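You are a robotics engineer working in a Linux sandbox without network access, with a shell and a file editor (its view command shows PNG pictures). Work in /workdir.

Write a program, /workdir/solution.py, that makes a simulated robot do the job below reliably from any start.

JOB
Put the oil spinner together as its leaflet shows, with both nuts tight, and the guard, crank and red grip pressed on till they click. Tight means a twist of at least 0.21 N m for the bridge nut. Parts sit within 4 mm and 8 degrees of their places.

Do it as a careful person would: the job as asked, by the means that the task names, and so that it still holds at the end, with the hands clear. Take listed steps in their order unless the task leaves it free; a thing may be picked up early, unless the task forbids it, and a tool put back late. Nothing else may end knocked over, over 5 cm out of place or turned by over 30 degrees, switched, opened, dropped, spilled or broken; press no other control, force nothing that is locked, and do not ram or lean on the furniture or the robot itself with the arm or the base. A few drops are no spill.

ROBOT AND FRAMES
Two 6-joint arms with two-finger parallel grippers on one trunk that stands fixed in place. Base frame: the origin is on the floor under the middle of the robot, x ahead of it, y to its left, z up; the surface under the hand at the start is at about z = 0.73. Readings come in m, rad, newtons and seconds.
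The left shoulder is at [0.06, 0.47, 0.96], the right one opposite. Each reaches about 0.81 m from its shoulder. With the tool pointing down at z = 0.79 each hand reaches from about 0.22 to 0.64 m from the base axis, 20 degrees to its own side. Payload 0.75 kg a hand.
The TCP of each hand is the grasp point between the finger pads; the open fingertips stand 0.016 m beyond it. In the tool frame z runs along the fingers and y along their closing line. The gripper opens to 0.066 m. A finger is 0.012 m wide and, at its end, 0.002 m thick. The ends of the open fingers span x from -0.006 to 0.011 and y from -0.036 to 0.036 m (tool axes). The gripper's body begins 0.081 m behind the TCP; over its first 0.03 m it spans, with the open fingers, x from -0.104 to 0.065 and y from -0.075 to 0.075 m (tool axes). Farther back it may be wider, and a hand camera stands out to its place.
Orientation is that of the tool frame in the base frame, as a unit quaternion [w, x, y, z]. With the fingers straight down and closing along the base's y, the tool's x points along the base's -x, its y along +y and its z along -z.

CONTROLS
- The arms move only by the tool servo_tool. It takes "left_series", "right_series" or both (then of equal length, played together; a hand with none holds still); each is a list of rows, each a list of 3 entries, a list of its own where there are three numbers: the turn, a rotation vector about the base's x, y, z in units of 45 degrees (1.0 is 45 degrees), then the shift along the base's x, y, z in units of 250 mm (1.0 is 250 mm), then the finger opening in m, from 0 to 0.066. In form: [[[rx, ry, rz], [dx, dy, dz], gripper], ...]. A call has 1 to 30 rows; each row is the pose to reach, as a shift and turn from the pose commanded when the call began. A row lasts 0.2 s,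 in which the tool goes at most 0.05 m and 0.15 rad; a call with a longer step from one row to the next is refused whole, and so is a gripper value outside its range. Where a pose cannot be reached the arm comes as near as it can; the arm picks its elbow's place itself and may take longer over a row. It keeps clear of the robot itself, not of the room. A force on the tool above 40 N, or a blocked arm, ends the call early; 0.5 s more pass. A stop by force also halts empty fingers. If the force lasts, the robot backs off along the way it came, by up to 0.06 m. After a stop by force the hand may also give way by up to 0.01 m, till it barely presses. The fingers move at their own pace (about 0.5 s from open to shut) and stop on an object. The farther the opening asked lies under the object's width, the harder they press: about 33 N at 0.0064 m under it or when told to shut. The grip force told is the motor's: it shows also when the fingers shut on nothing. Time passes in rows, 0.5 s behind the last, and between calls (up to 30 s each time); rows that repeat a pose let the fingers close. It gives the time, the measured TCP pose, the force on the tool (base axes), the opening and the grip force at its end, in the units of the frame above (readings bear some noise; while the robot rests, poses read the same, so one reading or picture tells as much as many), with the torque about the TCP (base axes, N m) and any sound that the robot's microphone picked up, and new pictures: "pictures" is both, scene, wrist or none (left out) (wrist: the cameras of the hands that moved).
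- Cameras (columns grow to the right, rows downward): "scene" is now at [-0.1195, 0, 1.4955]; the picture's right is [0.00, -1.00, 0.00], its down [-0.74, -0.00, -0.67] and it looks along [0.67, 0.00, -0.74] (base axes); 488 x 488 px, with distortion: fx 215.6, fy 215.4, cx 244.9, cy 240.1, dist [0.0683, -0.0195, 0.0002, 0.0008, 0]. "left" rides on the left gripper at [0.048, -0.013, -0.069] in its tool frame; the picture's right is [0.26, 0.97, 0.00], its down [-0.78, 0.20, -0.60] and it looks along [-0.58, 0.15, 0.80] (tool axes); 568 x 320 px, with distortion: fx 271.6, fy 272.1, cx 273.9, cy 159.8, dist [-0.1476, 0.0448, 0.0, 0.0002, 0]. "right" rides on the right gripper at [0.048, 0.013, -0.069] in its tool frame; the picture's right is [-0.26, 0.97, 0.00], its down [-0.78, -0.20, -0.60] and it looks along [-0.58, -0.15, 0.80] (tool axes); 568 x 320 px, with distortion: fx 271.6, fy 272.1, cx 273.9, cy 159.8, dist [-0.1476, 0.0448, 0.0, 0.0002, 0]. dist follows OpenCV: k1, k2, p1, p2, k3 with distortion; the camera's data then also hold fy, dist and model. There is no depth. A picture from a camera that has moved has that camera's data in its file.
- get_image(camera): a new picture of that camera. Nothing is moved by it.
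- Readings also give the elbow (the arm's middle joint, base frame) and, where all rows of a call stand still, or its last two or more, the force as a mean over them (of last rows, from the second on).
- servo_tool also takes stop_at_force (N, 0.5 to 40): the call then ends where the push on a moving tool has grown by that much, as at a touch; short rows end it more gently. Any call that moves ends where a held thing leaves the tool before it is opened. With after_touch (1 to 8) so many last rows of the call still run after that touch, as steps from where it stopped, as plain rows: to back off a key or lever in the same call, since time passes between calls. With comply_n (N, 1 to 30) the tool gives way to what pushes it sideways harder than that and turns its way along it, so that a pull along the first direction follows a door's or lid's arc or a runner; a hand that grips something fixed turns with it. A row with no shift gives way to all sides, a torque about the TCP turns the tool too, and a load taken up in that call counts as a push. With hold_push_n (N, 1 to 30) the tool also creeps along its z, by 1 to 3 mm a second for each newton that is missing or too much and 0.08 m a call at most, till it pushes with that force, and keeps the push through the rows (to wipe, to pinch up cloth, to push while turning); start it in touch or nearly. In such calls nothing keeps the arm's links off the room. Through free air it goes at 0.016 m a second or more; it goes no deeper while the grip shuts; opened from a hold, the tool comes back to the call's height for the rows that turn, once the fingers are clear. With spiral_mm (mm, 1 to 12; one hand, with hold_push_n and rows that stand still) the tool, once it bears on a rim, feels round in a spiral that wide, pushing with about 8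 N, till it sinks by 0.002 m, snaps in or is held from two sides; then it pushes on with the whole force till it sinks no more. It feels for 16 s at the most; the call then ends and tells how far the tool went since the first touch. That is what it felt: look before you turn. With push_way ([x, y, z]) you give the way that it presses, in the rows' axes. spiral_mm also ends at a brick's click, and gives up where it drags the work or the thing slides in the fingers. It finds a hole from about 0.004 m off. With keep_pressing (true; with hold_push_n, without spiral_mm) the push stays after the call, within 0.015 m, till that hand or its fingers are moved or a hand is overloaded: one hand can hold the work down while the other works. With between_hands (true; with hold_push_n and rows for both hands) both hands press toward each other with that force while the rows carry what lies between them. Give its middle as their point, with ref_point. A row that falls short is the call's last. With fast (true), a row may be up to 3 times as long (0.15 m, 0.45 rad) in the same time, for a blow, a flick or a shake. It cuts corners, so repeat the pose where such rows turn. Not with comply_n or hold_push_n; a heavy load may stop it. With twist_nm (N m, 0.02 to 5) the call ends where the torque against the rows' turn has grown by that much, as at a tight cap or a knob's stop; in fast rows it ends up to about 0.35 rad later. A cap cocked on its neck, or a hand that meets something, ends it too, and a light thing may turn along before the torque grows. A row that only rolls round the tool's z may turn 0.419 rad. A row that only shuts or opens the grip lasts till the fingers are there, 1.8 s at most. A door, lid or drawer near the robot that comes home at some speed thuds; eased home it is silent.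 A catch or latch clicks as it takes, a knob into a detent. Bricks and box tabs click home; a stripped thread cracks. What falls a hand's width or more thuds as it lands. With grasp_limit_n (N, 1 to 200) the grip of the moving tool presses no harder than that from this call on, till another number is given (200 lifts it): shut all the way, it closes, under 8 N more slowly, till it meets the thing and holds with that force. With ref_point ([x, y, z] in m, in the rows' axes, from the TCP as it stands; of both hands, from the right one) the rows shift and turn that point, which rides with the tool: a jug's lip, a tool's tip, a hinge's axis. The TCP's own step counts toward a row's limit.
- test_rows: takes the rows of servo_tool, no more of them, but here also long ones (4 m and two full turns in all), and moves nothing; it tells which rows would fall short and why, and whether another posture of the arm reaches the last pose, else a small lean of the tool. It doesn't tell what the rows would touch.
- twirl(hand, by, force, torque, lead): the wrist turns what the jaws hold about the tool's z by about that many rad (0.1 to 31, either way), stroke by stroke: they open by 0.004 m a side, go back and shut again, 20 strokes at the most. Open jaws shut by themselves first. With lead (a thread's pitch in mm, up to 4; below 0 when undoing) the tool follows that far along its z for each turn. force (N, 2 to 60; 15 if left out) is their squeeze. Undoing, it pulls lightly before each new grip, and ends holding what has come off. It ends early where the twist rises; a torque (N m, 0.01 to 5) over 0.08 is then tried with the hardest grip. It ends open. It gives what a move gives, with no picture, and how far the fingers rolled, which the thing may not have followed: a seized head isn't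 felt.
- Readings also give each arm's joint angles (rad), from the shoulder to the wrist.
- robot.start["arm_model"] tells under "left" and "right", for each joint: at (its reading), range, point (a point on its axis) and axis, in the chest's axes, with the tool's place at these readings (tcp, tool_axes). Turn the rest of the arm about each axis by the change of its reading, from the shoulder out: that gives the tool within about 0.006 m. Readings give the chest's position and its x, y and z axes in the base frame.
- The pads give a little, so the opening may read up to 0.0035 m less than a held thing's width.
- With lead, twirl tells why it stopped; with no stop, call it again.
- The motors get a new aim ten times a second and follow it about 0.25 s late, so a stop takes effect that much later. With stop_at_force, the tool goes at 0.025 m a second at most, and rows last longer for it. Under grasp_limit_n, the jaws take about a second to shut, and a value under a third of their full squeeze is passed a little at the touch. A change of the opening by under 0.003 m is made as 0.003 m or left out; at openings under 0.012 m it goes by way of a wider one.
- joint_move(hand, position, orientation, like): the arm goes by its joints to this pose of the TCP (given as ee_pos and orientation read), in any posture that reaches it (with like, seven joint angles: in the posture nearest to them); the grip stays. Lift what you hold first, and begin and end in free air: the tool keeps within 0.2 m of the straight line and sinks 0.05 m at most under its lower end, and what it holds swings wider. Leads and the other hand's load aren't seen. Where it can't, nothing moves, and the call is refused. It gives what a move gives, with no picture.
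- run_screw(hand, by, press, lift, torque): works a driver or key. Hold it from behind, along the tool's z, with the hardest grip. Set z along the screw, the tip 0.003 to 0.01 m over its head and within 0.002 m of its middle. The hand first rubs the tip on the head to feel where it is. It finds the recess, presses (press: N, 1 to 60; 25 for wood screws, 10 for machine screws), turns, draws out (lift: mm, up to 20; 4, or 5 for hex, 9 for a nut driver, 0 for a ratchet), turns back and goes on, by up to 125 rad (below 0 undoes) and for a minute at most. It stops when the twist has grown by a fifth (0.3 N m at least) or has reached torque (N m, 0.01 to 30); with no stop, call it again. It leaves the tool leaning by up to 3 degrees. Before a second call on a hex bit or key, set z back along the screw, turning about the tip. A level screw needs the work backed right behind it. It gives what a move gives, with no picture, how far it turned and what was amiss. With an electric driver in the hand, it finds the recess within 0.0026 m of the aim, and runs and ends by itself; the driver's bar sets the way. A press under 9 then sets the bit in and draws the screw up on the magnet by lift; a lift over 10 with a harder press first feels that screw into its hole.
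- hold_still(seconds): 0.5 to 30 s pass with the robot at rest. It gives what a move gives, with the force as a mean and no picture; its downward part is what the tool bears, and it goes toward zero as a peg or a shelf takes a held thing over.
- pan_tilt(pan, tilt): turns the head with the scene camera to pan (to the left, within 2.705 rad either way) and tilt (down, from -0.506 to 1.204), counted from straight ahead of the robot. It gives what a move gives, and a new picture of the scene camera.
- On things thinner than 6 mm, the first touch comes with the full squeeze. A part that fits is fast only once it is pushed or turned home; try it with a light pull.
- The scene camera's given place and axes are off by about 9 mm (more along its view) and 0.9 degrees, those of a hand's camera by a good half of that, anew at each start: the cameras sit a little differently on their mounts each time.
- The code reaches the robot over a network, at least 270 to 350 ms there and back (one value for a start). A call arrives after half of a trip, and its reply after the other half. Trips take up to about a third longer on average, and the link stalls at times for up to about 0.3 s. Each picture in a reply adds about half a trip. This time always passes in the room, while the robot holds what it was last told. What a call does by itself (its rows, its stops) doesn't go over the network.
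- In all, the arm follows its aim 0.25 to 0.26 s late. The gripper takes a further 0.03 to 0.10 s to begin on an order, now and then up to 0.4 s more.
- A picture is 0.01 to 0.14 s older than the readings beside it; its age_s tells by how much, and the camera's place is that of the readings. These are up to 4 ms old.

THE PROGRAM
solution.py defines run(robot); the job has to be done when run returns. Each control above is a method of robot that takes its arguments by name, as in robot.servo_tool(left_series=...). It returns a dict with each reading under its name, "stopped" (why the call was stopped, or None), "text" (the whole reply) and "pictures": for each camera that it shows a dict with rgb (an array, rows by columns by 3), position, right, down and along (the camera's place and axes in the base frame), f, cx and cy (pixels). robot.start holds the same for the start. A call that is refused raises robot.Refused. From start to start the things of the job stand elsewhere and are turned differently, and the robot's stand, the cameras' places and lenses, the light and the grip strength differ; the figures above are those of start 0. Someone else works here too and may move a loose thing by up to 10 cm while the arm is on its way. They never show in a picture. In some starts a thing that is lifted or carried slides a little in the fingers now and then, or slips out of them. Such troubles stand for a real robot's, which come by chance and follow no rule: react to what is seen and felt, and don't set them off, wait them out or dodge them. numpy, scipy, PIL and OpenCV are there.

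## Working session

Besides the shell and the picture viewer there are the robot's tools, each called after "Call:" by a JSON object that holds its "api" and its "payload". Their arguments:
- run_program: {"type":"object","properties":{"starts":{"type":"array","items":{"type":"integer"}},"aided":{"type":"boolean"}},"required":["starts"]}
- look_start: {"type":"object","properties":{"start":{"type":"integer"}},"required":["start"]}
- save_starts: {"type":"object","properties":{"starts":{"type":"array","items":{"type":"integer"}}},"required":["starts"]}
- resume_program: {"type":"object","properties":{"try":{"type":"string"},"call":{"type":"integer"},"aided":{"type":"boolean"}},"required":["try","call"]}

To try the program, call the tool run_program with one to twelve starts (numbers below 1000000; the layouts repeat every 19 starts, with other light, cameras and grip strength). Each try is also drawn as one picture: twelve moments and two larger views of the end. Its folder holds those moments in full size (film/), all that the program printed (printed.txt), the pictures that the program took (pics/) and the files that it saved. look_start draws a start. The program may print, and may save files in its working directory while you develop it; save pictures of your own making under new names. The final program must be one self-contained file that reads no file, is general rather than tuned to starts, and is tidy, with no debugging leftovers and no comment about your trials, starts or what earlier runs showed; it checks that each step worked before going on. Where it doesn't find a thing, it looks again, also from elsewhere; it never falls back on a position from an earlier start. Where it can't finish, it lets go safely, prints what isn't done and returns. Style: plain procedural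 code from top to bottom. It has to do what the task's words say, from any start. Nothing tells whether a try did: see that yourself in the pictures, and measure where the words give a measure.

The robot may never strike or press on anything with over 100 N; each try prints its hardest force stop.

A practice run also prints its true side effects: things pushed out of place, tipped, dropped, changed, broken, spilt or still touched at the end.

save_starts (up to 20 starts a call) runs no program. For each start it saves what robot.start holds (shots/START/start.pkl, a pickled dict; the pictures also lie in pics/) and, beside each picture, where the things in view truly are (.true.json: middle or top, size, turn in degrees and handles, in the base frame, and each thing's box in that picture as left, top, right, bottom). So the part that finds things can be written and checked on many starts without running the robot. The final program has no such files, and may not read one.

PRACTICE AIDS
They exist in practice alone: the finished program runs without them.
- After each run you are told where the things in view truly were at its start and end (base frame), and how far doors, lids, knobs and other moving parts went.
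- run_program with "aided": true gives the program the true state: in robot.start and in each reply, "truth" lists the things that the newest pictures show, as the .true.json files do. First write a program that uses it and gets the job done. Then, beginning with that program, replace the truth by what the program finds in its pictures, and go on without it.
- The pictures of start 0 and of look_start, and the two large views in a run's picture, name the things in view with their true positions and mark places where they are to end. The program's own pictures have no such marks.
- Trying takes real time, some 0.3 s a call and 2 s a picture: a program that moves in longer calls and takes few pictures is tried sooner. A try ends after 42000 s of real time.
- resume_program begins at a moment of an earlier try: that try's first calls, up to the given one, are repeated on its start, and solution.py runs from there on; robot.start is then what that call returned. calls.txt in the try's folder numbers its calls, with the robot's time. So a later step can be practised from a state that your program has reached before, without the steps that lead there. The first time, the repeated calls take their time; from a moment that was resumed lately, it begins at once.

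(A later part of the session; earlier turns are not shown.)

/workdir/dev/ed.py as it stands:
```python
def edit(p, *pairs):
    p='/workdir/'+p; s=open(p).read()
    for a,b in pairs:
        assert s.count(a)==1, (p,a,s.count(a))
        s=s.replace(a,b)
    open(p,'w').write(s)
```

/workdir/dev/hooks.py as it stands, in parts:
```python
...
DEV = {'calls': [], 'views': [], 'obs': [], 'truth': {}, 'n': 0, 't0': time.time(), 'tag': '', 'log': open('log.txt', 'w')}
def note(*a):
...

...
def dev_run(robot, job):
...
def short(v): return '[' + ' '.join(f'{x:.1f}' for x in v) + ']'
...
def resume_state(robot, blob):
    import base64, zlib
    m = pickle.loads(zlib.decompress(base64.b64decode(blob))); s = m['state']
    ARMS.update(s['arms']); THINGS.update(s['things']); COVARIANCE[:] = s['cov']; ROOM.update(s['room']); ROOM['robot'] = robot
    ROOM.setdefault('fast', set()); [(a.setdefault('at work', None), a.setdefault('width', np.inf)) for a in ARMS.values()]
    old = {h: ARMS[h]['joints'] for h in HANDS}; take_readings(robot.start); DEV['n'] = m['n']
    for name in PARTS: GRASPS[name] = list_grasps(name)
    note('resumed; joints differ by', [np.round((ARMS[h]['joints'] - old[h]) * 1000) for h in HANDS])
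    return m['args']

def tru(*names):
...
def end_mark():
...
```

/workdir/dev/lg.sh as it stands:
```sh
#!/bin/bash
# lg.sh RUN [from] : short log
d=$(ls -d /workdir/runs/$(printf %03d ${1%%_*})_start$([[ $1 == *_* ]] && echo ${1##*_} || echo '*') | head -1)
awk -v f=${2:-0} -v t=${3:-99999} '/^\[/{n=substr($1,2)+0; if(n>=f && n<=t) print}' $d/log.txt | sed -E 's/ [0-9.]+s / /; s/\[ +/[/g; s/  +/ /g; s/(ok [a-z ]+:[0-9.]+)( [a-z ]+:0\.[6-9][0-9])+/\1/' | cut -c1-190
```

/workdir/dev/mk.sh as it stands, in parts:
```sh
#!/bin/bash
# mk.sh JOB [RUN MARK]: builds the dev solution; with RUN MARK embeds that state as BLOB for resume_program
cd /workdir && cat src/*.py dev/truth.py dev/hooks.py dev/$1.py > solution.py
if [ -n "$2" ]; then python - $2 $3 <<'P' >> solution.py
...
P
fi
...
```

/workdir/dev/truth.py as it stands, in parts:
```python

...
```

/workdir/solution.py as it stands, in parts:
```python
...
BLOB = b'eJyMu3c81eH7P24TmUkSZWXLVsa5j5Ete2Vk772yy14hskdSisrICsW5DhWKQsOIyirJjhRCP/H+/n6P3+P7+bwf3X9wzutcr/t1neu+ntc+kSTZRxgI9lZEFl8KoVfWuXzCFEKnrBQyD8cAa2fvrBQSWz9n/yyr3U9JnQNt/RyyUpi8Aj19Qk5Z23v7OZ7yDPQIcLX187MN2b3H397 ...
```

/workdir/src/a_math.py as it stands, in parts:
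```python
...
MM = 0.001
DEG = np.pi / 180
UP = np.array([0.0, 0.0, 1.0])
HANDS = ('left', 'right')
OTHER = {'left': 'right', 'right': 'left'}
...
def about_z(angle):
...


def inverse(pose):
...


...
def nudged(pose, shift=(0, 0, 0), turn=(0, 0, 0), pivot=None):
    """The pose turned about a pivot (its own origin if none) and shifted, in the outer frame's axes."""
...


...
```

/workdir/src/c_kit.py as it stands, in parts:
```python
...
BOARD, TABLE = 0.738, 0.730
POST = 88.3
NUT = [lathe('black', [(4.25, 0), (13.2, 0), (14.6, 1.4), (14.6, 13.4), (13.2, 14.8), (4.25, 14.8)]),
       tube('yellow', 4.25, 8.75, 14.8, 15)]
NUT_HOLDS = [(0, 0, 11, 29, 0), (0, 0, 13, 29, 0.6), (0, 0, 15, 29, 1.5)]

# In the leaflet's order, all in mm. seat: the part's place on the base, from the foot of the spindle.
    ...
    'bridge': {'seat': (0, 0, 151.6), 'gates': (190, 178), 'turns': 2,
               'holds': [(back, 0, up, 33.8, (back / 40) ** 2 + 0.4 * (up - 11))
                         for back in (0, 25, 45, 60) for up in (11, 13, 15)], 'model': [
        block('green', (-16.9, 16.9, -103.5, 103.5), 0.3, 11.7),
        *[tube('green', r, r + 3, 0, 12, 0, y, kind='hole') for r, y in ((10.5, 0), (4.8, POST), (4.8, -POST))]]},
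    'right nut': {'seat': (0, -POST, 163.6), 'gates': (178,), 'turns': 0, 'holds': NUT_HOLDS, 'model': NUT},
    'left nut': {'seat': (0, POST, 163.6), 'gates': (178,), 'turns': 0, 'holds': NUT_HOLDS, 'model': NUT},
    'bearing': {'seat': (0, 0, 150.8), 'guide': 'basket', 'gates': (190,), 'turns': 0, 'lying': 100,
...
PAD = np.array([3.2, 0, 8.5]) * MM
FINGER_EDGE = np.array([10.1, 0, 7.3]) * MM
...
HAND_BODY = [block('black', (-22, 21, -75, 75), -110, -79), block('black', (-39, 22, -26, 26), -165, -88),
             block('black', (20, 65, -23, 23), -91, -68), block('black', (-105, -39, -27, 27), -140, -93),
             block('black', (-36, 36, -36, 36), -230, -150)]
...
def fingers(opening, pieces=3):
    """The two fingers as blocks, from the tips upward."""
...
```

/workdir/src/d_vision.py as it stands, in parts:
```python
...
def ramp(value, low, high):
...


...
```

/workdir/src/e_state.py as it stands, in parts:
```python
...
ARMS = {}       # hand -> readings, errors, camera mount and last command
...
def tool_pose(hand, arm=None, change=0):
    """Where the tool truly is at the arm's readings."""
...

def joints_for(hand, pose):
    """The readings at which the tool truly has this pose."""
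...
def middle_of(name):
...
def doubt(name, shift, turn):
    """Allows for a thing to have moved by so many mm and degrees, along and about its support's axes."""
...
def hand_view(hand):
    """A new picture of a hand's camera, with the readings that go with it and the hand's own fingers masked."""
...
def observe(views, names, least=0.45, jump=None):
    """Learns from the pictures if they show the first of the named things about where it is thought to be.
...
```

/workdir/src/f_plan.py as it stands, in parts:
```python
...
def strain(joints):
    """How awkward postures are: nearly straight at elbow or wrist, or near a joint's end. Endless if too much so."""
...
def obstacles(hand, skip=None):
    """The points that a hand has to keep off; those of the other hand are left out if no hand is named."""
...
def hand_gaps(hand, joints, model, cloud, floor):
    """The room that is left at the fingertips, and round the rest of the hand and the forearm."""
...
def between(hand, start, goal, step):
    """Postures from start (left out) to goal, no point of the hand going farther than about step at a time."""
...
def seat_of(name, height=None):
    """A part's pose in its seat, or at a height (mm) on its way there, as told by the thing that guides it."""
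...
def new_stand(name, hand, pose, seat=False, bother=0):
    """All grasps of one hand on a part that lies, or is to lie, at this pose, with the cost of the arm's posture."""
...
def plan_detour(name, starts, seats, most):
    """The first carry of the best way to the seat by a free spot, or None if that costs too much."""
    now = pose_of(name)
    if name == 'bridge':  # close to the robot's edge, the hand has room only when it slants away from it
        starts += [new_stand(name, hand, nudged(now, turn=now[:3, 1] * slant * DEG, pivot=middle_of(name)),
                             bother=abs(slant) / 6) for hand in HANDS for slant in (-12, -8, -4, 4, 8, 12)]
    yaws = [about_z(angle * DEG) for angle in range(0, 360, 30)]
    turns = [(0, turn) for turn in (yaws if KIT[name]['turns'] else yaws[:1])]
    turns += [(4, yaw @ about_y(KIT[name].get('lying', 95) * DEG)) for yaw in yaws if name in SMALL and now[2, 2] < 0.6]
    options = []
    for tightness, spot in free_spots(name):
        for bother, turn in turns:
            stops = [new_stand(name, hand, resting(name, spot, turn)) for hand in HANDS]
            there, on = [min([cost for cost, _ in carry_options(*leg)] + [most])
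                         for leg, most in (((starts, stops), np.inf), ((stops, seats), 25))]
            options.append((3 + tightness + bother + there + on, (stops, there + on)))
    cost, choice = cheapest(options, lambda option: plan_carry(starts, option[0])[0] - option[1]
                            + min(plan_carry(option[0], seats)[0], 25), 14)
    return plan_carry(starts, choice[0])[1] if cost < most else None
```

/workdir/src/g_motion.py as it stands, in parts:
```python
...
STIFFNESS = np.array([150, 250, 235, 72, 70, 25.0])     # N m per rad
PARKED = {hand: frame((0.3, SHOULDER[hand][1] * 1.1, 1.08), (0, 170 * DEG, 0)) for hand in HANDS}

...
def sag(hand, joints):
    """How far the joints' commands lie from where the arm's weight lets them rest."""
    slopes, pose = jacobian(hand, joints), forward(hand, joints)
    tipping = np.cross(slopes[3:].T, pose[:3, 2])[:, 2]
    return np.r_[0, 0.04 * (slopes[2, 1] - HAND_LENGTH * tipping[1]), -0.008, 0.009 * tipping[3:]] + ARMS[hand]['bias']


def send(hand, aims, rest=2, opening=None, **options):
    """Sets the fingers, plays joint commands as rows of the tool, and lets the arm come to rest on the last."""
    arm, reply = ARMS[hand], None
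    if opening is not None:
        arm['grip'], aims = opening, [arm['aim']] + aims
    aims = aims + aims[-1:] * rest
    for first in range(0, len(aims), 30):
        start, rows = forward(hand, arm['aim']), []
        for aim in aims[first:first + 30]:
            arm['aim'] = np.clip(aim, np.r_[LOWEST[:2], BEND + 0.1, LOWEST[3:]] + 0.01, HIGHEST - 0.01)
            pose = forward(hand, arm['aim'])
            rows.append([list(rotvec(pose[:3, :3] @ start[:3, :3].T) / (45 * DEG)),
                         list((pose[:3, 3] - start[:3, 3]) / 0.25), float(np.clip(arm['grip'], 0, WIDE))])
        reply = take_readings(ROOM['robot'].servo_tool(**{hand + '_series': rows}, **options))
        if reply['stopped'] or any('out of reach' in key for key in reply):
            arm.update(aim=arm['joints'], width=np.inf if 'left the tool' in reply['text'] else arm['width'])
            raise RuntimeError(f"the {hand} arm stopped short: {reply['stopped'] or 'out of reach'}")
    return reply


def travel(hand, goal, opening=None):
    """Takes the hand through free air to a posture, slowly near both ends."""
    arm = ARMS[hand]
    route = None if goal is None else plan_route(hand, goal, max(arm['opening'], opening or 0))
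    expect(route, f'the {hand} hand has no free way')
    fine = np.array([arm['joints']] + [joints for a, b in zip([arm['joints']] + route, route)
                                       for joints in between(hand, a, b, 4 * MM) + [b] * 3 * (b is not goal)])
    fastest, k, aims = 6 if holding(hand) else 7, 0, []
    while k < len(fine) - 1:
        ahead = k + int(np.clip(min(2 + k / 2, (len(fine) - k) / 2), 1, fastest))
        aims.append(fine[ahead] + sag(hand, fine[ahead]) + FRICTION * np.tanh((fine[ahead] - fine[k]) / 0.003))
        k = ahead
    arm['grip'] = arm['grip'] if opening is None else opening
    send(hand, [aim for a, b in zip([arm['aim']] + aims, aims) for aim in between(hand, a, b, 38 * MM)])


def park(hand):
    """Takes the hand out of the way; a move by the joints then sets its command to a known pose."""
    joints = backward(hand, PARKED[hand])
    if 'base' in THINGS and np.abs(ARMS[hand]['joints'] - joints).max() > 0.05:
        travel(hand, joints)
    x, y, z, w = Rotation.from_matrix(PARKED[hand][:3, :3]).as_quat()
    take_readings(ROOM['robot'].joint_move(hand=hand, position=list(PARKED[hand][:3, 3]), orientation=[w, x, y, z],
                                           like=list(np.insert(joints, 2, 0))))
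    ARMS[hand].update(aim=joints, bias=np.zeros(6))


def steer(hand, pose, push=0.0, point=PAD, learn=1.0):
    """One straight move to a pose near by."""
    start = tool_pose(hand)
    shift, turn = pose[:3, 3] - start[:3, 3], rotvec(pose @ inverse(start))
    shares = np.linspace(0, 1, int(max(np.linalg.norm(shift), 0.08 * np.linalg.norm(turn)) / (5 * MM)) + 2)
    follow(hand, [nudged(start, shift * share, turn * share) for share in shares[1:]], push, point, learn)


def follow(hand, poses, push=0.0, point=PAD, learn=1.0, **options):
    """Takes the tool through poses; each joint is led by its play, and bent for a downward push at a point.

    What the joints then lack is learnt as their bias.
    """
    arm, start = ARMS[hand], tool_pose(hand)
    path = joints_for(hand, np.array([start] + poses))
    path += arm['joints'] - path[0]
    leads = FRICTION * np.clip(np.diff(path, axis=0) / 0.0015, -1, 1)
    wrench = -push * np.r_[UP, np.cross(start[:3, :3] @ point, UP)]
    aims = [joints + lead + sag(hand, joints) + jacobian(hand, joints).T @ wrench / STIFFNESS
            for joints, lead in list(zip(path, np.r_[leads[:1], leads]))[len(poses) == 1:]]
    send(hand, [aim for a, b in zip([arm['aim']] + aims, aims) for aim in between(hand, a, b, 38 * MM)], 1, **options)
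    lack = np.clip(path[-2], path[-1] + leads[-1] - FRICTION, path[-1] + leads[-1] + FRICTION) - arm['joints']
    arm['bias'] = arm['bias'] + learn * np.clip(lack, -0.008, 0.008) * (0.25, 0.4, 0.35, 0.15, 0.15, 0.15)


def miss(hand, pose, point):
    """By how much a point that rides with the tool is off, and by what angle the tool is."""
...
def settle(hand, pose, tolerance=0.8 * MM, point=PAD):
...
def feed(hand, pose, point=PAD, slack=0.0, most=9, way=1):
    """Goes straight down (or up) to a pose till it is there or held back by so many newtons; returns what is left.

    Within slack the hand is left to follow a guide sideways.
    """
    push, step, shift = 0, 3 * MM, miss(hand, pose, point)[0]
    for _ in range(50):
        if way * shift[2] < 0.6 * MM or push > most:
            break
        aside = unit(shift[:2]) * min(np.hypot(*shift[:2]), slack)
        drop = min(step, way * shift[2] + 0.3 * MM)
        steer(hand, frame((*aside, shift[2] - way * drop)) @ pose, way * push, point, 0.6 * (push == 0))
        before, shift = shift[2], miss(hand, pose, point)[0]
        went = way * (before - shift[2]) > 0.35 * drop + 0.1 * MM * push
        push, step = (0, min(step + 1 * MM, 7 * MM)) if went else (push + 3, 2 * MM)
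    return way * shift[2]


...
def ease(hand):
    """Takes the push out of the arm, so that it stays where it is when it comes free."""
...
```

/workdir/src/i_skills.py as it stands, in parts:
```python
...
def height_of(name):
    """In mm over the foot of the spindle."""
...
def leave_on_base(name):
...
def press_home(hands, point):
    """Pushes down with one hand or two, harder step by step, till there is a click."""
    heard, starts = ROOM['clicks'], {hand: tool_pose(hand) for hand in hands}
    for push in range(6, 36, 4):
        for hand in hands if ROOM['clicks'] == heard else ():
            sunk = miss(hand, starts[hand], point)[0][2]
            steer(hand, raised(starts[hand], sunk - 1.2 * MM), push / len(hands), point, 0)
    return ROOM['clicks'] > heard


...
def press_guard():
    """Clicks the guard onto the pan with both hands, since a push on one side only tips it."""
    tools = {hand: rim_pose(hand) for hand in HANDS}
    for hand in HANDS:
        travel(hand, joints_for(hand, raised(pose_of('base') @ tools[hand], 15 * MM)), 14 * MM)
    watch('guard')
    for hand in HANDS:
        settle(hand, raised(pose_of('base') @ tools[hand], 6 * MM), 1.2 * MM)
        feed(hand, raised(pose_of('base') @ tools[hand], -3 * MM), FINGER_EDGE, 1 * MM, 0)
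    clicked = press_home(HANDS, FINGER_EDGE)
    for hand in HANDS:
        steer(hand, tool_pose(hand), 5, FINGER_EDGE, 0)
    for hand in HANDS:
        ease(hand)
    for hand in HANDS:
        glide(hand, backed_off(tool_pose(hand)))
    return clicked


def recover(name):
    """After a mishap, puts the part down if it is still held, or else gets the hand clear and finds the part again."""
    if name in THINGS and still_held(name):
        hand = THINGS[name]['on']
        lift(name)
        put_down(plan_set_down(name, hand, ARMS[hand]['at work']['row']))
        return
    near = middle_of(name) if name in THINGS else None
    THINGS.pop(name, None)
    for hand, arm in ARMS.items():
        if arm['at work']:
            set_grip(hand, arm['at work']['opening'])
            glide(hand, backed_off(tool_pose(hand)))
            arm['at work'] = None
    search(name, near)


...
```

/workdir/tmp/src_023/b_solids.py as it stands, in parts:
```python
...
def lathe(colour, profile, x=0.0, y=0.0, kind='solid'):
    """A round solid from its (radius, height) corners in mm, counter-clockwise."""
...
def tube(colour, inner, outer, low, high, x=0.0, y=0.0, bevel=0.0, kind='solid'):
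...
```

```bash
cd /workdir && python - <<'P'
import sys; sys.path.insert(0,'dev')
from ed import edit
edit('src/g_motion.py',
(" + ARMS[hand]['bias']",""),
("arm.update(aim=arm['joints'], width=np.inf if 'left the tool' in reply['text'] else arm['width'])",
 "arm['aim'] = arm['joints'] + sag(hand, arm['joints'])\n            arm['width'] = np.inf if 'left the tool' in reply['text'] else arm['width']"),
("""for aim in between(hand, a, b, 38 * MM)])

""","""for aim in between(hand, a, b, 38 * MM)])
    arm['aim'] = arm['aim'] - 0.6 * (goal - arm['joints'])

"""),
("    ARMS[hand].update(aim=joints, bias=np.zeros(6))","    ARMS[hand]['aim'] = joints"),
("def steer(hand, pose, push=0.0, point=PAD, learn=1.0):","def steer(hand, pose, push=0.0, point=PAD, free=True):"),
("for share in shares[1:]], push, point, learn)","for share in shares[1:]], push, point, free)"),
("def follow(hand, poses, push=0.0, point=PAD, learn=1.0, **options):","def follow(hand, poses, push=0.0, point=PAD, free=True, **options):"),
("    What the joints then lack is learnt as their bias.\n","    Commands are only given as steps, so what the joints then lack tells where the command truly stands;\n    the more surely if the hand is in free air.\n"),
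("""    arm['bias'] = arm['bias'] + learn * np.clip(lack, -0.008, 0.008) * (0.25, 0.4, 0.35, 0.15, 0.15, 0.15)
""","""    if free and not push:
        arm['aim'] = arm['aim'] - lack * (TRUST + (0.85 - TRUST) * ramp(np.abs(lack).max(), 0.006, 0.025))
    elif not push:
        arm['aim'] = arm['aim'] - 0.6 * TRUST * lack / max(np.abs(lack).max() / 0.008, 1)
"""),
("way * push, point, 0.6 * (push == 0))","way * push, point, False)"),
("PARKED = ","TRUST = np.array([0.25, 0.4, 0.35, 0.15, 0.15, 0.15])    # share of a small miss that is put down to the command\nPARKED = "),
)
s=open('src/i_skills.py').read()
s=s.replace("push / len(hands), point, 0)","push / len(hands), point)").replace("5, FINGER_EDGE, 0)","5, FINGER_EDGE)")
open('src/i_skills.py','w').write(s)
edit('src/f_plan.py',
("""        starts += [new_stand(name, hand, nudged(now, turn=now[:3, 1] * slant * DEG, pivot=middle_of(name)),
                             bother=abs(slant) / 6) for hand in HANDS for slant in (-12, -8, -4, 4, 8, 12)]
""","""        starts += [new_stand(name, hand, nudged(now, -UP * abs(slant) * 0.3 * MM, now[:3, 1] * slant * DEG, middle_of(name)),
                             bother=abs(slant) / 6) for hand in HANDS for slant in (-9, -6, -3, 3, 6, 9)]
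"""))
edit('src/c_kit.py',
("0.4 * (up - 11))\n                         for back in (0, 25, 45, 60) for up in (11, 13, 15)]","0.2 * (up - 11) ** 2)\n                         for back in (0, 25, 45, 60) for up in (11, 13, 14.5)]"),
("'right nut': {'seat': (0, -POST, 163.6), 'gates': (178,), 'turns': 0, 'holds': NUT_HOLDS, 'model': NUT},\n    'left nut': {'seat': (0, POST, 163.6), 'gates': (178,), 'turns': 0, 'holds': NUT_HOLDS, 'model': NUT},",
 "'right nut': {'seat': (0, -POST, 163.6), **NUT},\n    'left nut': {'seat': (0, POST, 163.6), **NUT},"),
("""NUT = [lathe('black', [(4.25, 0), (13.2, 0), (14.6, 1.4), (14.6, 13.4), (13.2, 14.8), (4.25, 14.8)]),
       tube('yellow', 4.25, 8.75, 14.8, 15)]
NUT_HOLDS = [(0, 0, 11, 29, 0), (0, 0, 13, 29, 0.6), (0, 0, 15, 29, 1.5)]
""","""NUT = {'gates': (178,), 'loose': 171.3, 'turns': 0, 'holds': [(0, 0, 11, 29, 0), (0, 0, 13, 29, 0.6), (0, 0, 15, 29, 1.5)],
       'model': [lathe('black', [(4.25, 0), (13.2, 0), (14.6, 1.4), (14.6, 13.4), (13.2, 14.8), (4.25, 14.8)]),
                 tube('yellow', 4.25, 8.75, 14.8, 15)]}
"""))
edit('src/i_skills.py',
("def recover(name):",'''def plan_swing(stand):
    """The tool's poses in the nut's frame, in the way that tightens it, as far round as arm and room allow."""
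    name, hand, seat = stand['name'], stand['hand'], seat_of(stand['name'])
    hold = inverse(stand['pose']) @ stand['tool']
    model, cloud, swing = fingers(stand['opening']) + HAND_BODY, obstacles(hand, name), [hold]
    for way in (1, -1):
        for angle in range(6, 150, 6):
            tool = about_z(way * angle * DEG) @ hold
            joints = joints_for(hand, seat @ tool)
            if angle > 30 and (strain(joints) > 1.8 or hand_gaps(hand, joints, model, cloud, BOARD)[1] < 12 * MM):
                break
            swing.insert(0 if way > 0 else len(swing), tool)
    return np.array(swing)


def recover(name):'''))
edit('dev/hooks.py',
("for a in ARMS.values()]\n","for a in ARMS.values()]\n    for a in ARMS.values(): a['aim'] = a['aim'] - a.pop('bias', 0)\n"))
P
cat > dev/j_c.py <<'E'

def tq(hand, name):
    arm = ARMS[hand]; t = [x for x in DEV['things'] if x['name'] == 'bridge nut']; t = min(t, key=lambda x: np.linalg.norm(x['centre'] - middle_of(name))) if t else {}
    return f"open {arm['opening'] * 1000:.1f} F {short(arm['force'])} T {np.round(arm['torque'] * 100)} roll {arm['torque'] @ tool_pose(hand)[:3, 2] * 100:.0f} ff {DEV['calls'][-1]['r'].get(hand + '_finger_force')} nut {t.get('centre')} {t.get('yaw')} T{t.get('tilt')} " + tru('base')
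def job(robot):
    stand, = resume_state(robot, BLOB)
    name, hand = stand['name'], stand['hand']
    ease(hand)
    leave_on_base(name)
    park(OTHER[hand])
    swing = plan_swing(stand)
    note('swing', len(swing) * 6)
    at = int(np.argmin([np.linalg.norm(seat_of(name) @ t - tool_pose(hand)) for t in swing]))
    height = height_of(name)
    for k in range(16):
        poses = list(seat_of(name, height) @ swing[at:])
        try:
            follow(hand, poses, 2, opening=0, twist_nm=0.25, grasp_limit_n=15)
        except RuntimeError as e:
            note('stop', str(e)[:150], 'at', np.argmin([np.linalg.norm(seat_of(name) @ t - tool_pose(hand)) for t in swing]) * 6)
        m, t = miss(hand, poses[-1], PAD)
        note('fwd', short(m * 1000), f'{t / DEG:.1f}', tq(hand, name)); at = 0
        now = int(np.argmin([np.linalg.norm(seat_of(name) @ t - tool_pose(hand)) for t in swing]))
        poses = list(seat_of(name, height) @ swing[now::-1])
        follow(hand, poses, opening=stand['opening'])
        m, t = miss(hand, poses[-1], PAD)
        doubt(name, (0.2, 0.2, 1.5), 0.3); doubt('base', (0.5, 0.5, 0), (0, 0, 0.3))
        observe([hand_view(hand)], [name, 'base', 'bridge', 'lid', 'basket'])
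        height = height_of(name)
        note('back', short(m * 1000), f'{t / DEG:.1f} h={height:.1f}', tq(hand, name))
        settle(hand, seat_of(name, height) @ swing[0], 1.2 * MM)
        if height < 164.5: DEV['k'] = DEV.get('k', 0) + 1
        if DEV.get('k') == 3: break
    end_mark()

def run(robot):
    dev_run(robot, job)
E
dev/mk.sh j_c 24 26
```

```text
/workdir/runs/024_start0 call 694 screw_down
```

Call:
{"api": "resume_program", "payload": {"try": "024_start0", "call": 694, "aided": true}}

```text
start 0: the program ran to its end; ended at 1621 s after 57 calls; force stops 0; side effects: none; picture: runs/025_start0/film.png
truly, at the start (base frame, m): drip cup middle [0.434, 0.447, 0.751], turned 114.0 degrees; oil pan middle [0.273, 0.248, 0.752], turned -180.0 degrees; thrust bush middle [0.32, 0.446, 0.745], turned 177.0 degrees; spin basket middle [0.239, -0.172, 0.797], turned -167.0 degrees; spinner lid middle [0.443, -0.195, 0.75], turned -90.0 degrees; bridge bar middle [0.238, 0.02, 0.744], turned -90.0 degrees; top bearing middle [0.497, 0.422, 0.748], turned -14.0 degrees; splash guard middle [0.438, 0.265, 0.771], turned 81.0 degrees; bridge nut middle [0.248, -0.305, 0.745], turned -90.0 degrees; bridge nut middle [0.299, -0.417, 0.742], turned -20.0 degrees; crank middle [0.317, -0.289, 0.752], turned 147.0 degrees; crank grip middle [0.517, -0.344, 0.749], turned 26.0 degrees; spinner base middle [0.409, 0.02, 0.827], turned -90.0 degrees; beige work board middle [0.358, 0.02, 0.738], turned -90.0 degrees; spinner leaflet middle [0.662, 0.054, 0.863], turned -91.0 degrees
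truly, at the end (base frame, m): drip cup middle [0.335, 0.019, 0.763], turned 113.0 degrees; oil pan middle [0.42, 0.019, 0.796], turned -90.0 degrees; spin basket middle [0.432, 0.019, 0.869], turned 131.0 degrees; spinner lid middle [0.433, 0.02, 0.874], turned -136.0 degrees; bridge bar middle [0.435, 0.23, 0.744], turned -27.0 degrees; top bearing middle [0.497, 0.422, 0.748], turned -14.0 degrees; splash guard middle [0.433, 0.019, 0.835], turned 31.0 degrees; bridge nut middle [0.432, -0.069, 0.911], turned -13.0 degrees; bridge nut middle [0.299, -0.418, 0.742], turned -22.0 degrees; crank middle [0.317, -0.289, 0.752], turned 147.0 degrees; crank grip middle [0.344, -0.135, 0.754], turned 117.0 degrees; spinner base middle [0.408, 0.019, 0.827], turned -90.0 degrees; beige work board middle [0.358, 0.02, 0.738], turned -90.0 degrees; spinner leaflet middle [0.662, 0.054, 0.863], turned -91.0 degrees
real 1047s
```

```bash
cd /workdir; dev/lg.sh 25 | grep -v "obs[0-9]* r ok" | sed 's/ base\[.*//' | cut -c1-170 | head -48;  dev/lg.sh 25 | grep obs | head -4
```

```text
[694] resumed; joints differ by [array([0., -2., 4., 0., -1., -4.]), array([0., -2., 0., -2., -2., -8.])]
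[697] swing 126
[698] fwd [-0.9 -1.4 -0.0] 0.5 open 28.9 F [-7.7 -10.3 -2.1] T [14. -36. 4.] roll 2 ff 16.9 nut [0.433, -0.068, 0.917] -38.0 T0
[700] back [-1.2 -1.3 -1.3] 0.5 h=171.7 open 38.9 F [8.6 8.7 -0.3] T [-17. 5. 2.] roll -4 ff None nut [0.433, -0.069, 0.917] -38.0 T0
[701] fwd [-0.5 0.5 -1.9] 0.6 open 28.1 F [-7.4 -9.1 0.7] T [12. -39. 7.] roll -0 ff 15.9 nut [0.433, -0.069, 0.916] -158.0 T0
[703] back [-0.7 -0.3 -1.6] 0.2 h=171.3 open 38.9 F [8.4 10.1 0.4] T [-17. 3. 0.] roll -2 ff None nut [0.433, -0.069, 0.916] -158.0 T0
[704] fwd [-0.6 0.5 -1.2] 0.7 open 28.7 F [-7.7 -9.9 0.6] T [5. -3. 4.] roll -3 ff 15.7 nut [0.433, -0.069, 0.916] 86.0 T0
[706] back [-0.9 0.1 -0.9] 0.5 h=170.9 open 38.8 F [7.6 9.0 0.2] T [-14. 2. 1.] roll -3 ff None nut [0.433, -0.069, 0.916] 86.0 T0
[707] fwd [0.1 0.2 -0.7] 0.4 open 29.2 F [-7.5 -8.9 1.4] T [13. -27. 9.] roll -4 ff 12.9 nut [0.433, -0.069, 0.915] -34.0 T0
[709] back [-0.2 -1.1 -0.0] 0.2 h=171.0 open 39.3 F [7.9 10.7 0.2] T [-20. 2. 1.] roll -4 ff None nut [0.433, -0.069, 0.915] -34.0 T0
[711] fwd [-0.2 -0.3 1.0] 0.7 open 28.1 F [-7.5 -10.6 -1.2] T [-1. -31. 4.] roll 1 ff 15.9 nut [0.433, -0.069, 0.915] -155.0 T0
[713] back [-0.5 -0.3 -0.4] 0.3 h=170.4 open 39.1 F [7.2 10.0 0.0] T [-15. 3. -2.] roll 0 ff None nut [0.433, -0.069, 0.915] -155.0 T0
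[714] fwd [0.1 0.3 -0.7] 0.3 open 28.6 F [3.8 6.3 3.2] T [-5. 13. 4.] roll -6 ff 15.7 nut [0.433, -0.069, 0.915] 88.0 T0
[716] back [0.7 -1.6 -1.3] 0.3 h=170.2 open 39.4 F [7.8 8.7 -0.2] T [-13. 0. 3.] roll -5 ff None nut [0.433, -0.069, 0.915] 88.0 T0
[719] fwd [-0.2 -0.9 -1.4] 0.5 open 29.2 F [-10.6 -13.3 -0.5] T [7. -35. 6.] roll 0 ff 12.6 nut [0.433, -0.069, 0.914] -30.0 T0
[721] back [-0.3 0.5 0.3] 0.2 h=169.4 open 39.3 F [4.5 5.8 -0.7] T [-6. -7. -1.] roll -1 ff None nut [0.433, -0.069, 0.914] -30.0 T0
[722] fwd [-0.6 -0.2 0.9] 0.3 open 28.7 F [4.6 5.6 6.1] T [-25. 9. 1.] roll -3 ff 12.4 nut [0.433, -0.069, 0.914] -150.0 T0
[724] back [-0.4 1.2 -0.5] 0.4 h=168.9 open 38.8 F [8.0 9.5 0.4] T [-15. 6. 1.] roll -3 ff None nut [0.433, -0.069, 0.914] -150.0 T0
[726] fwd [-0.3 -0.2 -0.4] 0.4 open 28.1 F [-6.1 -8.0 0.7] T [20. -27. 9.] roll -4 ff 15.4 nut [0.432, -0.069, 0.913] 93.0 T0
[728] back [-0.0 0.8 -0.4] 0.3 h=168.4 open 38.9 F [7.4 8.3 0.1] T [-7. 2. 0.] roll -1 ff None nut [0.432, -0.069, 0.913] 93.0 T0
[729] fwd [-0.0 -0.3 -0.1] 0.2 open 29.1 F [-9.0 -10.7 0.0] T [15. -32. 3.] roll 3 ff 12.3 nut [0.432, -0.069, 0.913] -24.0 T0
[731] back [-0.7 -1.0 0.3] 0.2 h=168.6 open 38.9 F [8.0 9.8 -0.1] T [-16. 7. 0.] roll -2 ff None nut [0.432, -0.069, 0.913] -24.0 T0
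[733] fwd [-0.0 -0.3 0.4] 0.6 open 29.2 F [-11.5 -13.2 -0.3] T [7. -22. 5.] roll -1 ff 13.2 nut [0.432, -0.069, 0.913] -143.0 T0
[735] back [0.2 -0.6 0.4] 0.3 h=167.7 open 39.3 F [7.4 9.7 -0.1] T [-8. 6. 3.] roll -4 ff None nut [0.432, -0.069, 0.913] -143.0 T0
[736] fwd [-0.1 0.2 0.9] 0.8 open 28.1 F [-8.6 -11.1 -0.2] T [10. -8. 1.] roll 1 ff 15.9 nut [0.432, -0.069, 0.912] 96.0 T0
[738] back [0.3 0.1 -1.7] 0.2 h=167.4 open 38.9 F [7.7 9.2 -1.2] T [-10. 2. -5.] roll 4 ff None nut [0.432, -0.069, 0.912] 96.0 T0
[739] fwd [-0.9 1.2 -1.5] 0.6 open 28.1 F [-6.1 -8.8 0.0] T [20. -24. 9.] roll -4 ff 14.6 nut [0.432, -0.069, 0.912] -16.0 T0
[741] back [2.3 0.2 0.5] 0.1 h=167.0 open 38.9 F [6.6 8.3 -0.2] T [-17. 5. 0.] roll -2 ff None nut [0.432, -0.069, 0.912] -16.0 T0
[743] fwd [-0.5 0.5 -0.6] 0.9 open 29.1 F [-7.9 -9.8 0.5] T [9. -10. 3.] roll -1 ff 13.0 nut [0.432, -0.069, 0.911] -133.0 T0
[745] back [0.2 -0.5 0.4] 0.3 h=166.6 open 39.1 F [7.5 8.4 0.3] T [-11. -2. 3.] roll -5 ff None nut [0.432, -0.069, 0.911] -133.0 T0
[746] fwd [-0.3 0.3 0.2] 0.5 open 29.1 F [-7.6 -10.7 0.0] T [6. -29. 5.] roll 0 ff 12.0 nut [0.432, -0.069, 0.911] 107.0 T0
[748] back [-0.4 -0.3 -0.8] 0.4 h=166.1 open 39.1 F [7.7 9.6 0.2] T [-19. 7. 0.] roll -2 ff None nut [0.432, -0.069, 0.911] 107.0 T0
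[749] fwd [-0.3 -0.4 -1.0] 0.5 open 28.1 F [-8.2 -9.5 -0.5] T [24. -10. 7.] roll -5 ff 12.5 nut [0.432, -0.069, 0.911] -13.0 T0
[751] back [0.5 -0.4 -1.2] 0.2 h=165.6 open 39.1 F [8.3 9.2 0.0] T [-15. 6. 0.] roll -2 ff None nut [0.432, -0.069, 0.911] -13.0 T0
[751] mark0 end
[751] PRINT real 1047s
[700] obs0 r ok right nut:0.82 bridge:0.04 lid:0.71 basket:0.30 x2=1 right nut@base [431.2 -73. 917.2] tilt 1.2 | err [-1.8 -4. 0.2] T0 Y52
[703] obs1 r ok right nut:0.83 bridge:0.04 lid:0.66 basket:0.34 x2=1 right nut@base [431.2 -73. 916.8] tilt 1.3 | err [-1.8 -4. 0.8] T0 Y-68
[706] obs2 r ok right nut:0.82 bridge:0.05 lid:0.73 basket:0.37 x2=2 right nut@base [430.5 -73.1 916.3] tilt 1.3 | err [-2.5 -4.1 0.3] T0 Y176
[709] obs3 r ok right nut:0.81 bridge:0.04 lid:0.75 basket:0.34 x2=1 right nut@base [431. -73.1 916.5] tilt 1.4 | err [-2. -4.1 1.5] T0 Y56
```

```bash
cd /workdir && tail -8 runs/025_start0/calls.txt && python - <<'P'
import sys; sys.path.insert(0,'dev')
from ed import edit
edit('src/i_skills.py',("range(6, 150, 6)","np.arange(7.5, 150, 7.5)"))
s=open('dev/j_c.py').read()
s=s[:s.index("    note('swing'")]+'''    note('swing', len(swing) * 7.5)
    height = height_of(name); grips = [11, 11, 15, 19, 24, 30, 200, 200]; g = 0
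    for k in range(36):
        poses = seat_of(name, height) @ swing
        at = int(np.argmin(np.linalg.norm(poses - tool_pose(hand), axis=(1, 2))))
        end = len(poses) if g == 0 else at + 6
        try:
            follow(hand, list(poses[at + 1:end]), 2, opening=0, grasp_limit_n=grips[g])
            for j in range(3 if g else 0):
                note('  mid', tq(hand, name))
                follow(hand, [nudged(poses[end - 1], turn=-UP * (j + 1) * 8 * DEG, pivot=seat_of(name)[:3, 3])], 2)
        except RuntimeError as e:
            note('stop', str(e)[:150])
        m, t = miss(hand, poses[-1], PAD)
        note('fwd', grips[g], short(m * 1000), f'{t / DEG:.1f}', tq(hand, name))
        g += g > 0 or abs(ARMS[hand]['torque'] @ tool_pose(hand)[:3, 2]) > 0.13
        now = int(np.argmin(np.linalg.norm(poses - tool_pose(hand), axis=(1, 2))))
        follow(hand, list(poses[now - 1::-1]), opening=stand['opening'])
        if k % 3 == 2 or g:
            doubt(name, (0.2, 0.2, 1.5), 0.3); doubt('base', (0.5, 0.5, 0), (0, 0, 0.3))
            observe([hand_view(hand)], [name, 'base', 'lid', 'basket'])
            height = height_of(name); note('h', f'{height:.1f}', tru('base'))
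        settle(hand, seat_of(name, height) @ swing[0], 1.6 * MM)
        if g == len(grips): break
    end_mark()

def run(robot):
    dev_run(robot, job)
'''
open('dev/j_c.py','w').write(s)
P
dev/mk.sh j_c 24 26
```

```text
744 1586.0 s servo_tool
745 1586.3 s get_image
746 1596.6 s servo_tool
747 1602.5 s servo_tool
748 1602.8 s get_image
749 1614.4 s servo_tool
750 1620.2 s servo_tool
751 1620.6 s get_image/workdir/runs/024_start0 call 694 screw_down
```

Call:
{"api": "resume_program", "payload": {"try": "024_start0", "call": 694, "aided": true}}

```text
start 0: the program ran to its end; ended at 1655 s after 96 calls; force stops 0; side effects: none; picture: runs/026_start0/film.png
truly, at the start (base frame, m): drip cup middle [0.434, 0.447, 0.751], turned 114.0 degrees; oil pan middle [0.273, 0.248, 0.752], turned -180.0 degrees; thrust bush middle [0.32, 0.446, 0.745], turned 177.0 degrees; spin basket middle [0.239, -0.172, 0.797], turned -167.0 degrees; spinner lid middle [0.443, -0.195, 0.75], turned -90.0 degrees; bridge bar middle [0.238, 0.02, 0.744], turned -90.0 degrees; top bearing middle [0.497, 0.422, 0.748], turned -14.0 degrees; splash guard middle [0.438, 0.265, 0.771], turned 81.0 degrees; bridge nut middle [0.248, -0.305, 0.745], turned -90.0 degrees; bridge nut middle [0.299, -0.417, 0.742], turned -20.0 degrees; crank middle [0.317, -0.289, 0.752], turned 147.0 degrees; crank grip middle [0.517, -0.344, 0.749], turned 26.0 degrees; spinner base middle [0.409, 0.02, 0.827], turned -90.0 degrees; beige work board middle [0.358, 0.02, 0.738], turned -90.0 degrees; spinner leaflet middle [0.662, 0.054, 0.863], turned -91.0 degrees
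truly, at the end (base frame, m): drip cup middle [0.336, 0.019, 0.763], turned 112.0 degrees; oil pan middle [0.421, 0.018, 0.796], turned -90.0 degrees; spin basket middle [0.433, 0.018, 0.869], turned 130.0 degrees; spinner lid middle [0.434, 0.019, 0.874], turned -136.0 degrees; bridge bar middle [0.435, 0.23, 0.744], turned -27.0 degrees; top bearing middle [0.497, 0.422, 0.748], turned -14.0 degrees; splash guard middle [0.434, 0.018, 0.835], turned 30.0 degrees; bridge nut middle [0.432, -0.07, 0.909], turned 29.0 degrees; bridge nut middle [0.299, -0.418, 0.742], turned -23.0 degrees; crank middle [0.317, -0.289, 0.752], turned 147.0 degrees; crank grip middle [0.344, -0.134, 0.754], turned 117.0 degrees; spinner base middle [0.409, 0.018, 0.827], turned -91.0 degrees; beige work board middle [0.358, 0.02, 0.738], turned -90.0 degrees; spinner leaflet middle [0.662, 0.054, 0.863], turned -91.0 degrees
real 714s
```

```bash
cd /workdir && dev/lg.sh 26 745 | grep -v "obs[0-9]* r ok" | sed 's/ T0 base\[.*//; s/F \[[^]]*\]//' | cut -c1-150; tail -50 runs/026_start0/calls.txt | head -12
```

```text
[746] h 164.7 base[409, 18, 827]T0
[748] mid open 28.7  T [7. 1. 16.] roll -15 ff 10.2 nut [0.432, -0.07, 0.909] 39.0
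[749] mid open 29.2  T [22. -4. 22.] roll -18 ff 12.4 nut [0.432, -0.07, 0.909] 39.0
[750] mid open 29.2  T [24. -1. 15.] roll -11 ff 11.8 nut [0.432, -0.07, 0.909] 39.0
[751] fwd 11 [-1.9 1.0 -0.7] 59.3 open 28.6  T [23. -5. 13.] roll -9 ff 9.8 nut [0.432, -0.07, 0.909] 39.0
[753] h 164.7 base[409, 18, 827]T0
[754] mid open 28.2  T [26. -5. 30.] roll -25 ff 15.4 nut [0.432, -0.07, 0.909] 35.0
[755] mid open 28.4  T [11. 2. 32.] roll -30 ff 15.5 nut [0.432, -0.07, 0.909] 29.0
[756] mid open 29.1  T [27. -10. 27.] roll -21 ff 17.0 nut [0.432, -0.07, 0.909] 29.0
[757] fwd 15 [-2.4 1.0 0.0] 59.9 open 29.1  T [10. 4. 23.] roll -21 ff 15.2 nut [0.432, -0.07, 0.909] 29.0
[759] h 164.6 base[409, 18, 827]T0
[760] mid open 28.1  T [10. -14. 10.] roll -8 ff 19.6 nut [0.432, -0.07, 0.909] 29.0
[761] mid open 28.2  T [20. 1. 49.] roll -45 ff 20.5 nut [0.432, -0.07, 0.909] 29.0
[762] mid open 28.9  T [12. -3. 32.] roll -29 ff 20.4 nut [0.432, -0.07, 0.909] 29.0
[763] fwd 19 [-0.8 0.3 -0.9] 59.8 open 29.1  T [25. -9. 22.] roll -17 ff 20.9 nut [0.432, -0.07, 0.909] 29.0
[765] h 164.7 base[409, 18, 827]T0
[766] mid open 28.1  T [6. 18. 7.] roll -6 ff 19.1 nut [0.432, -0.07, 0.909] 29.0
[767] mid open 28.2  T [28. -7. 43.] roll -37 ff 19.3 nut [0.432, -0.07, 0.909] 29.0
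[768] mid open 28.9  T [21. -4. 31.] roll -27 ff 21.7 nut [0.432, -0.07, 0.909] 29.0
[769] fwd 24 [-0.6 0.4 0.1] 60.0 open 29.1  T [19. -8. 21.] roll -17 ff 19.5 nut [0.432, -0.07, 0.909] 29.0
[771] h 164.7 base[409, 18, 827]T0
[772] mid open 27.9  T [39. 0. 21.] roll -14 ff 32.7 nut [0.432, -0.07, 0.909] 29.0
[773] mid open 27.9  T [17. 0. 75.] roll -71 ff 33.1 nut [0.432, -0.07, 0.909] 29.0
[774] mid open 28.6  T [28. -16. 51.] roll -45 ff 33.6 nut [0.432, -0.07, 0.909] 29.0
[775] fwd 30 [-0.6 0.5 -0.5] 60.7 open 28.7  T [11. -17. 41.] roll -37 ff 32.6 nut [0.432, -0.07, 0.909] 29.0
[777] h 164.6 base[409, 18, 827]T0
[778] mid open 27.7  T [7. 24. 17.] roll -16 ff 32.8 nut [0.432, -0.07, 0.909] 29.0
[779] mid open 27.7  T [26. 3. 64.] roll -59 ff 33.4 nut [0.432, -0.07, 0.909] 29.0
[780] mid open 28.2  T [28. -4. 58.] roll -53 ff 32.7 nut [0.432, -0.07, 0.909] 29.0
[781] fwd 200 [-6.7 3.9 -1.0] 59.8 open 27.7  T [34. -5. 19.] roll -13 ff 32.4 nut [0.432, -0.07, 0.909] 29.0
[783] h 164.7 base[409, 18, 827]T0
[784] mid open 27.9  T [21. 0. 24.] roll -20 ff 33.6 nut [0.432, -0.07, 0.909] 29.0
[785] mid open 27.9  T [36. -15. 71.] roll -63 ff 33.0 nut [0.432, -0.07, 0.909] 29.0
[786] mid open 28.6  T [11. 0. 58.] roll -55 ff 32.7 nut [0.432, -0.07, 0.909] 29.0
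[787] fwd 200 [-2.3 1.3 -0.1] 60.9 open 28.7  T [22. -18. 35.] roll -30 ff 33.6 nut [0.432, -0.07, 0.909] 29.0
[789] h 164.6 base[409, 18, 827]T0
[790] mark0 end
[790] PRINT real 714s
741 1550.3 s servo_tool
742 1555.2 s servo_tool
743 1555.5 s get_image
744 1562.0 s servo_tool
745 1567.0 s servo_tool
746 1567.3 s get_image
747 1569.1 s servo_tool
748 1573.0 s servo_tool
749 1574.5 s servo_tool
750 1575.9 s servo_tool
751 1577.4 s servo_tool
752 1580.8 s servo_tool
```

```bash
cd /workdir && ls runs/024_start0/pics | head -8; ls runs/024_start0/pics | wc -l; ls runs/019_start0/pics | wc -l; grep -c get_image runs/019_start0/calls.txt; du -sh runs; df -h /workdir | tail -1; cat runs/024_start0/printed.txt | tail -3 | cut -c1-200
```

```text
459_right.json
459_right.png
464_left.json
464_left.png
465_right.json
465_right.png
469_left.json
469_left.png
128
160
124
510M	runs
/dev/vda        252G  2.0G   80G   3% /
<run_path>.Enough

real 626s
```

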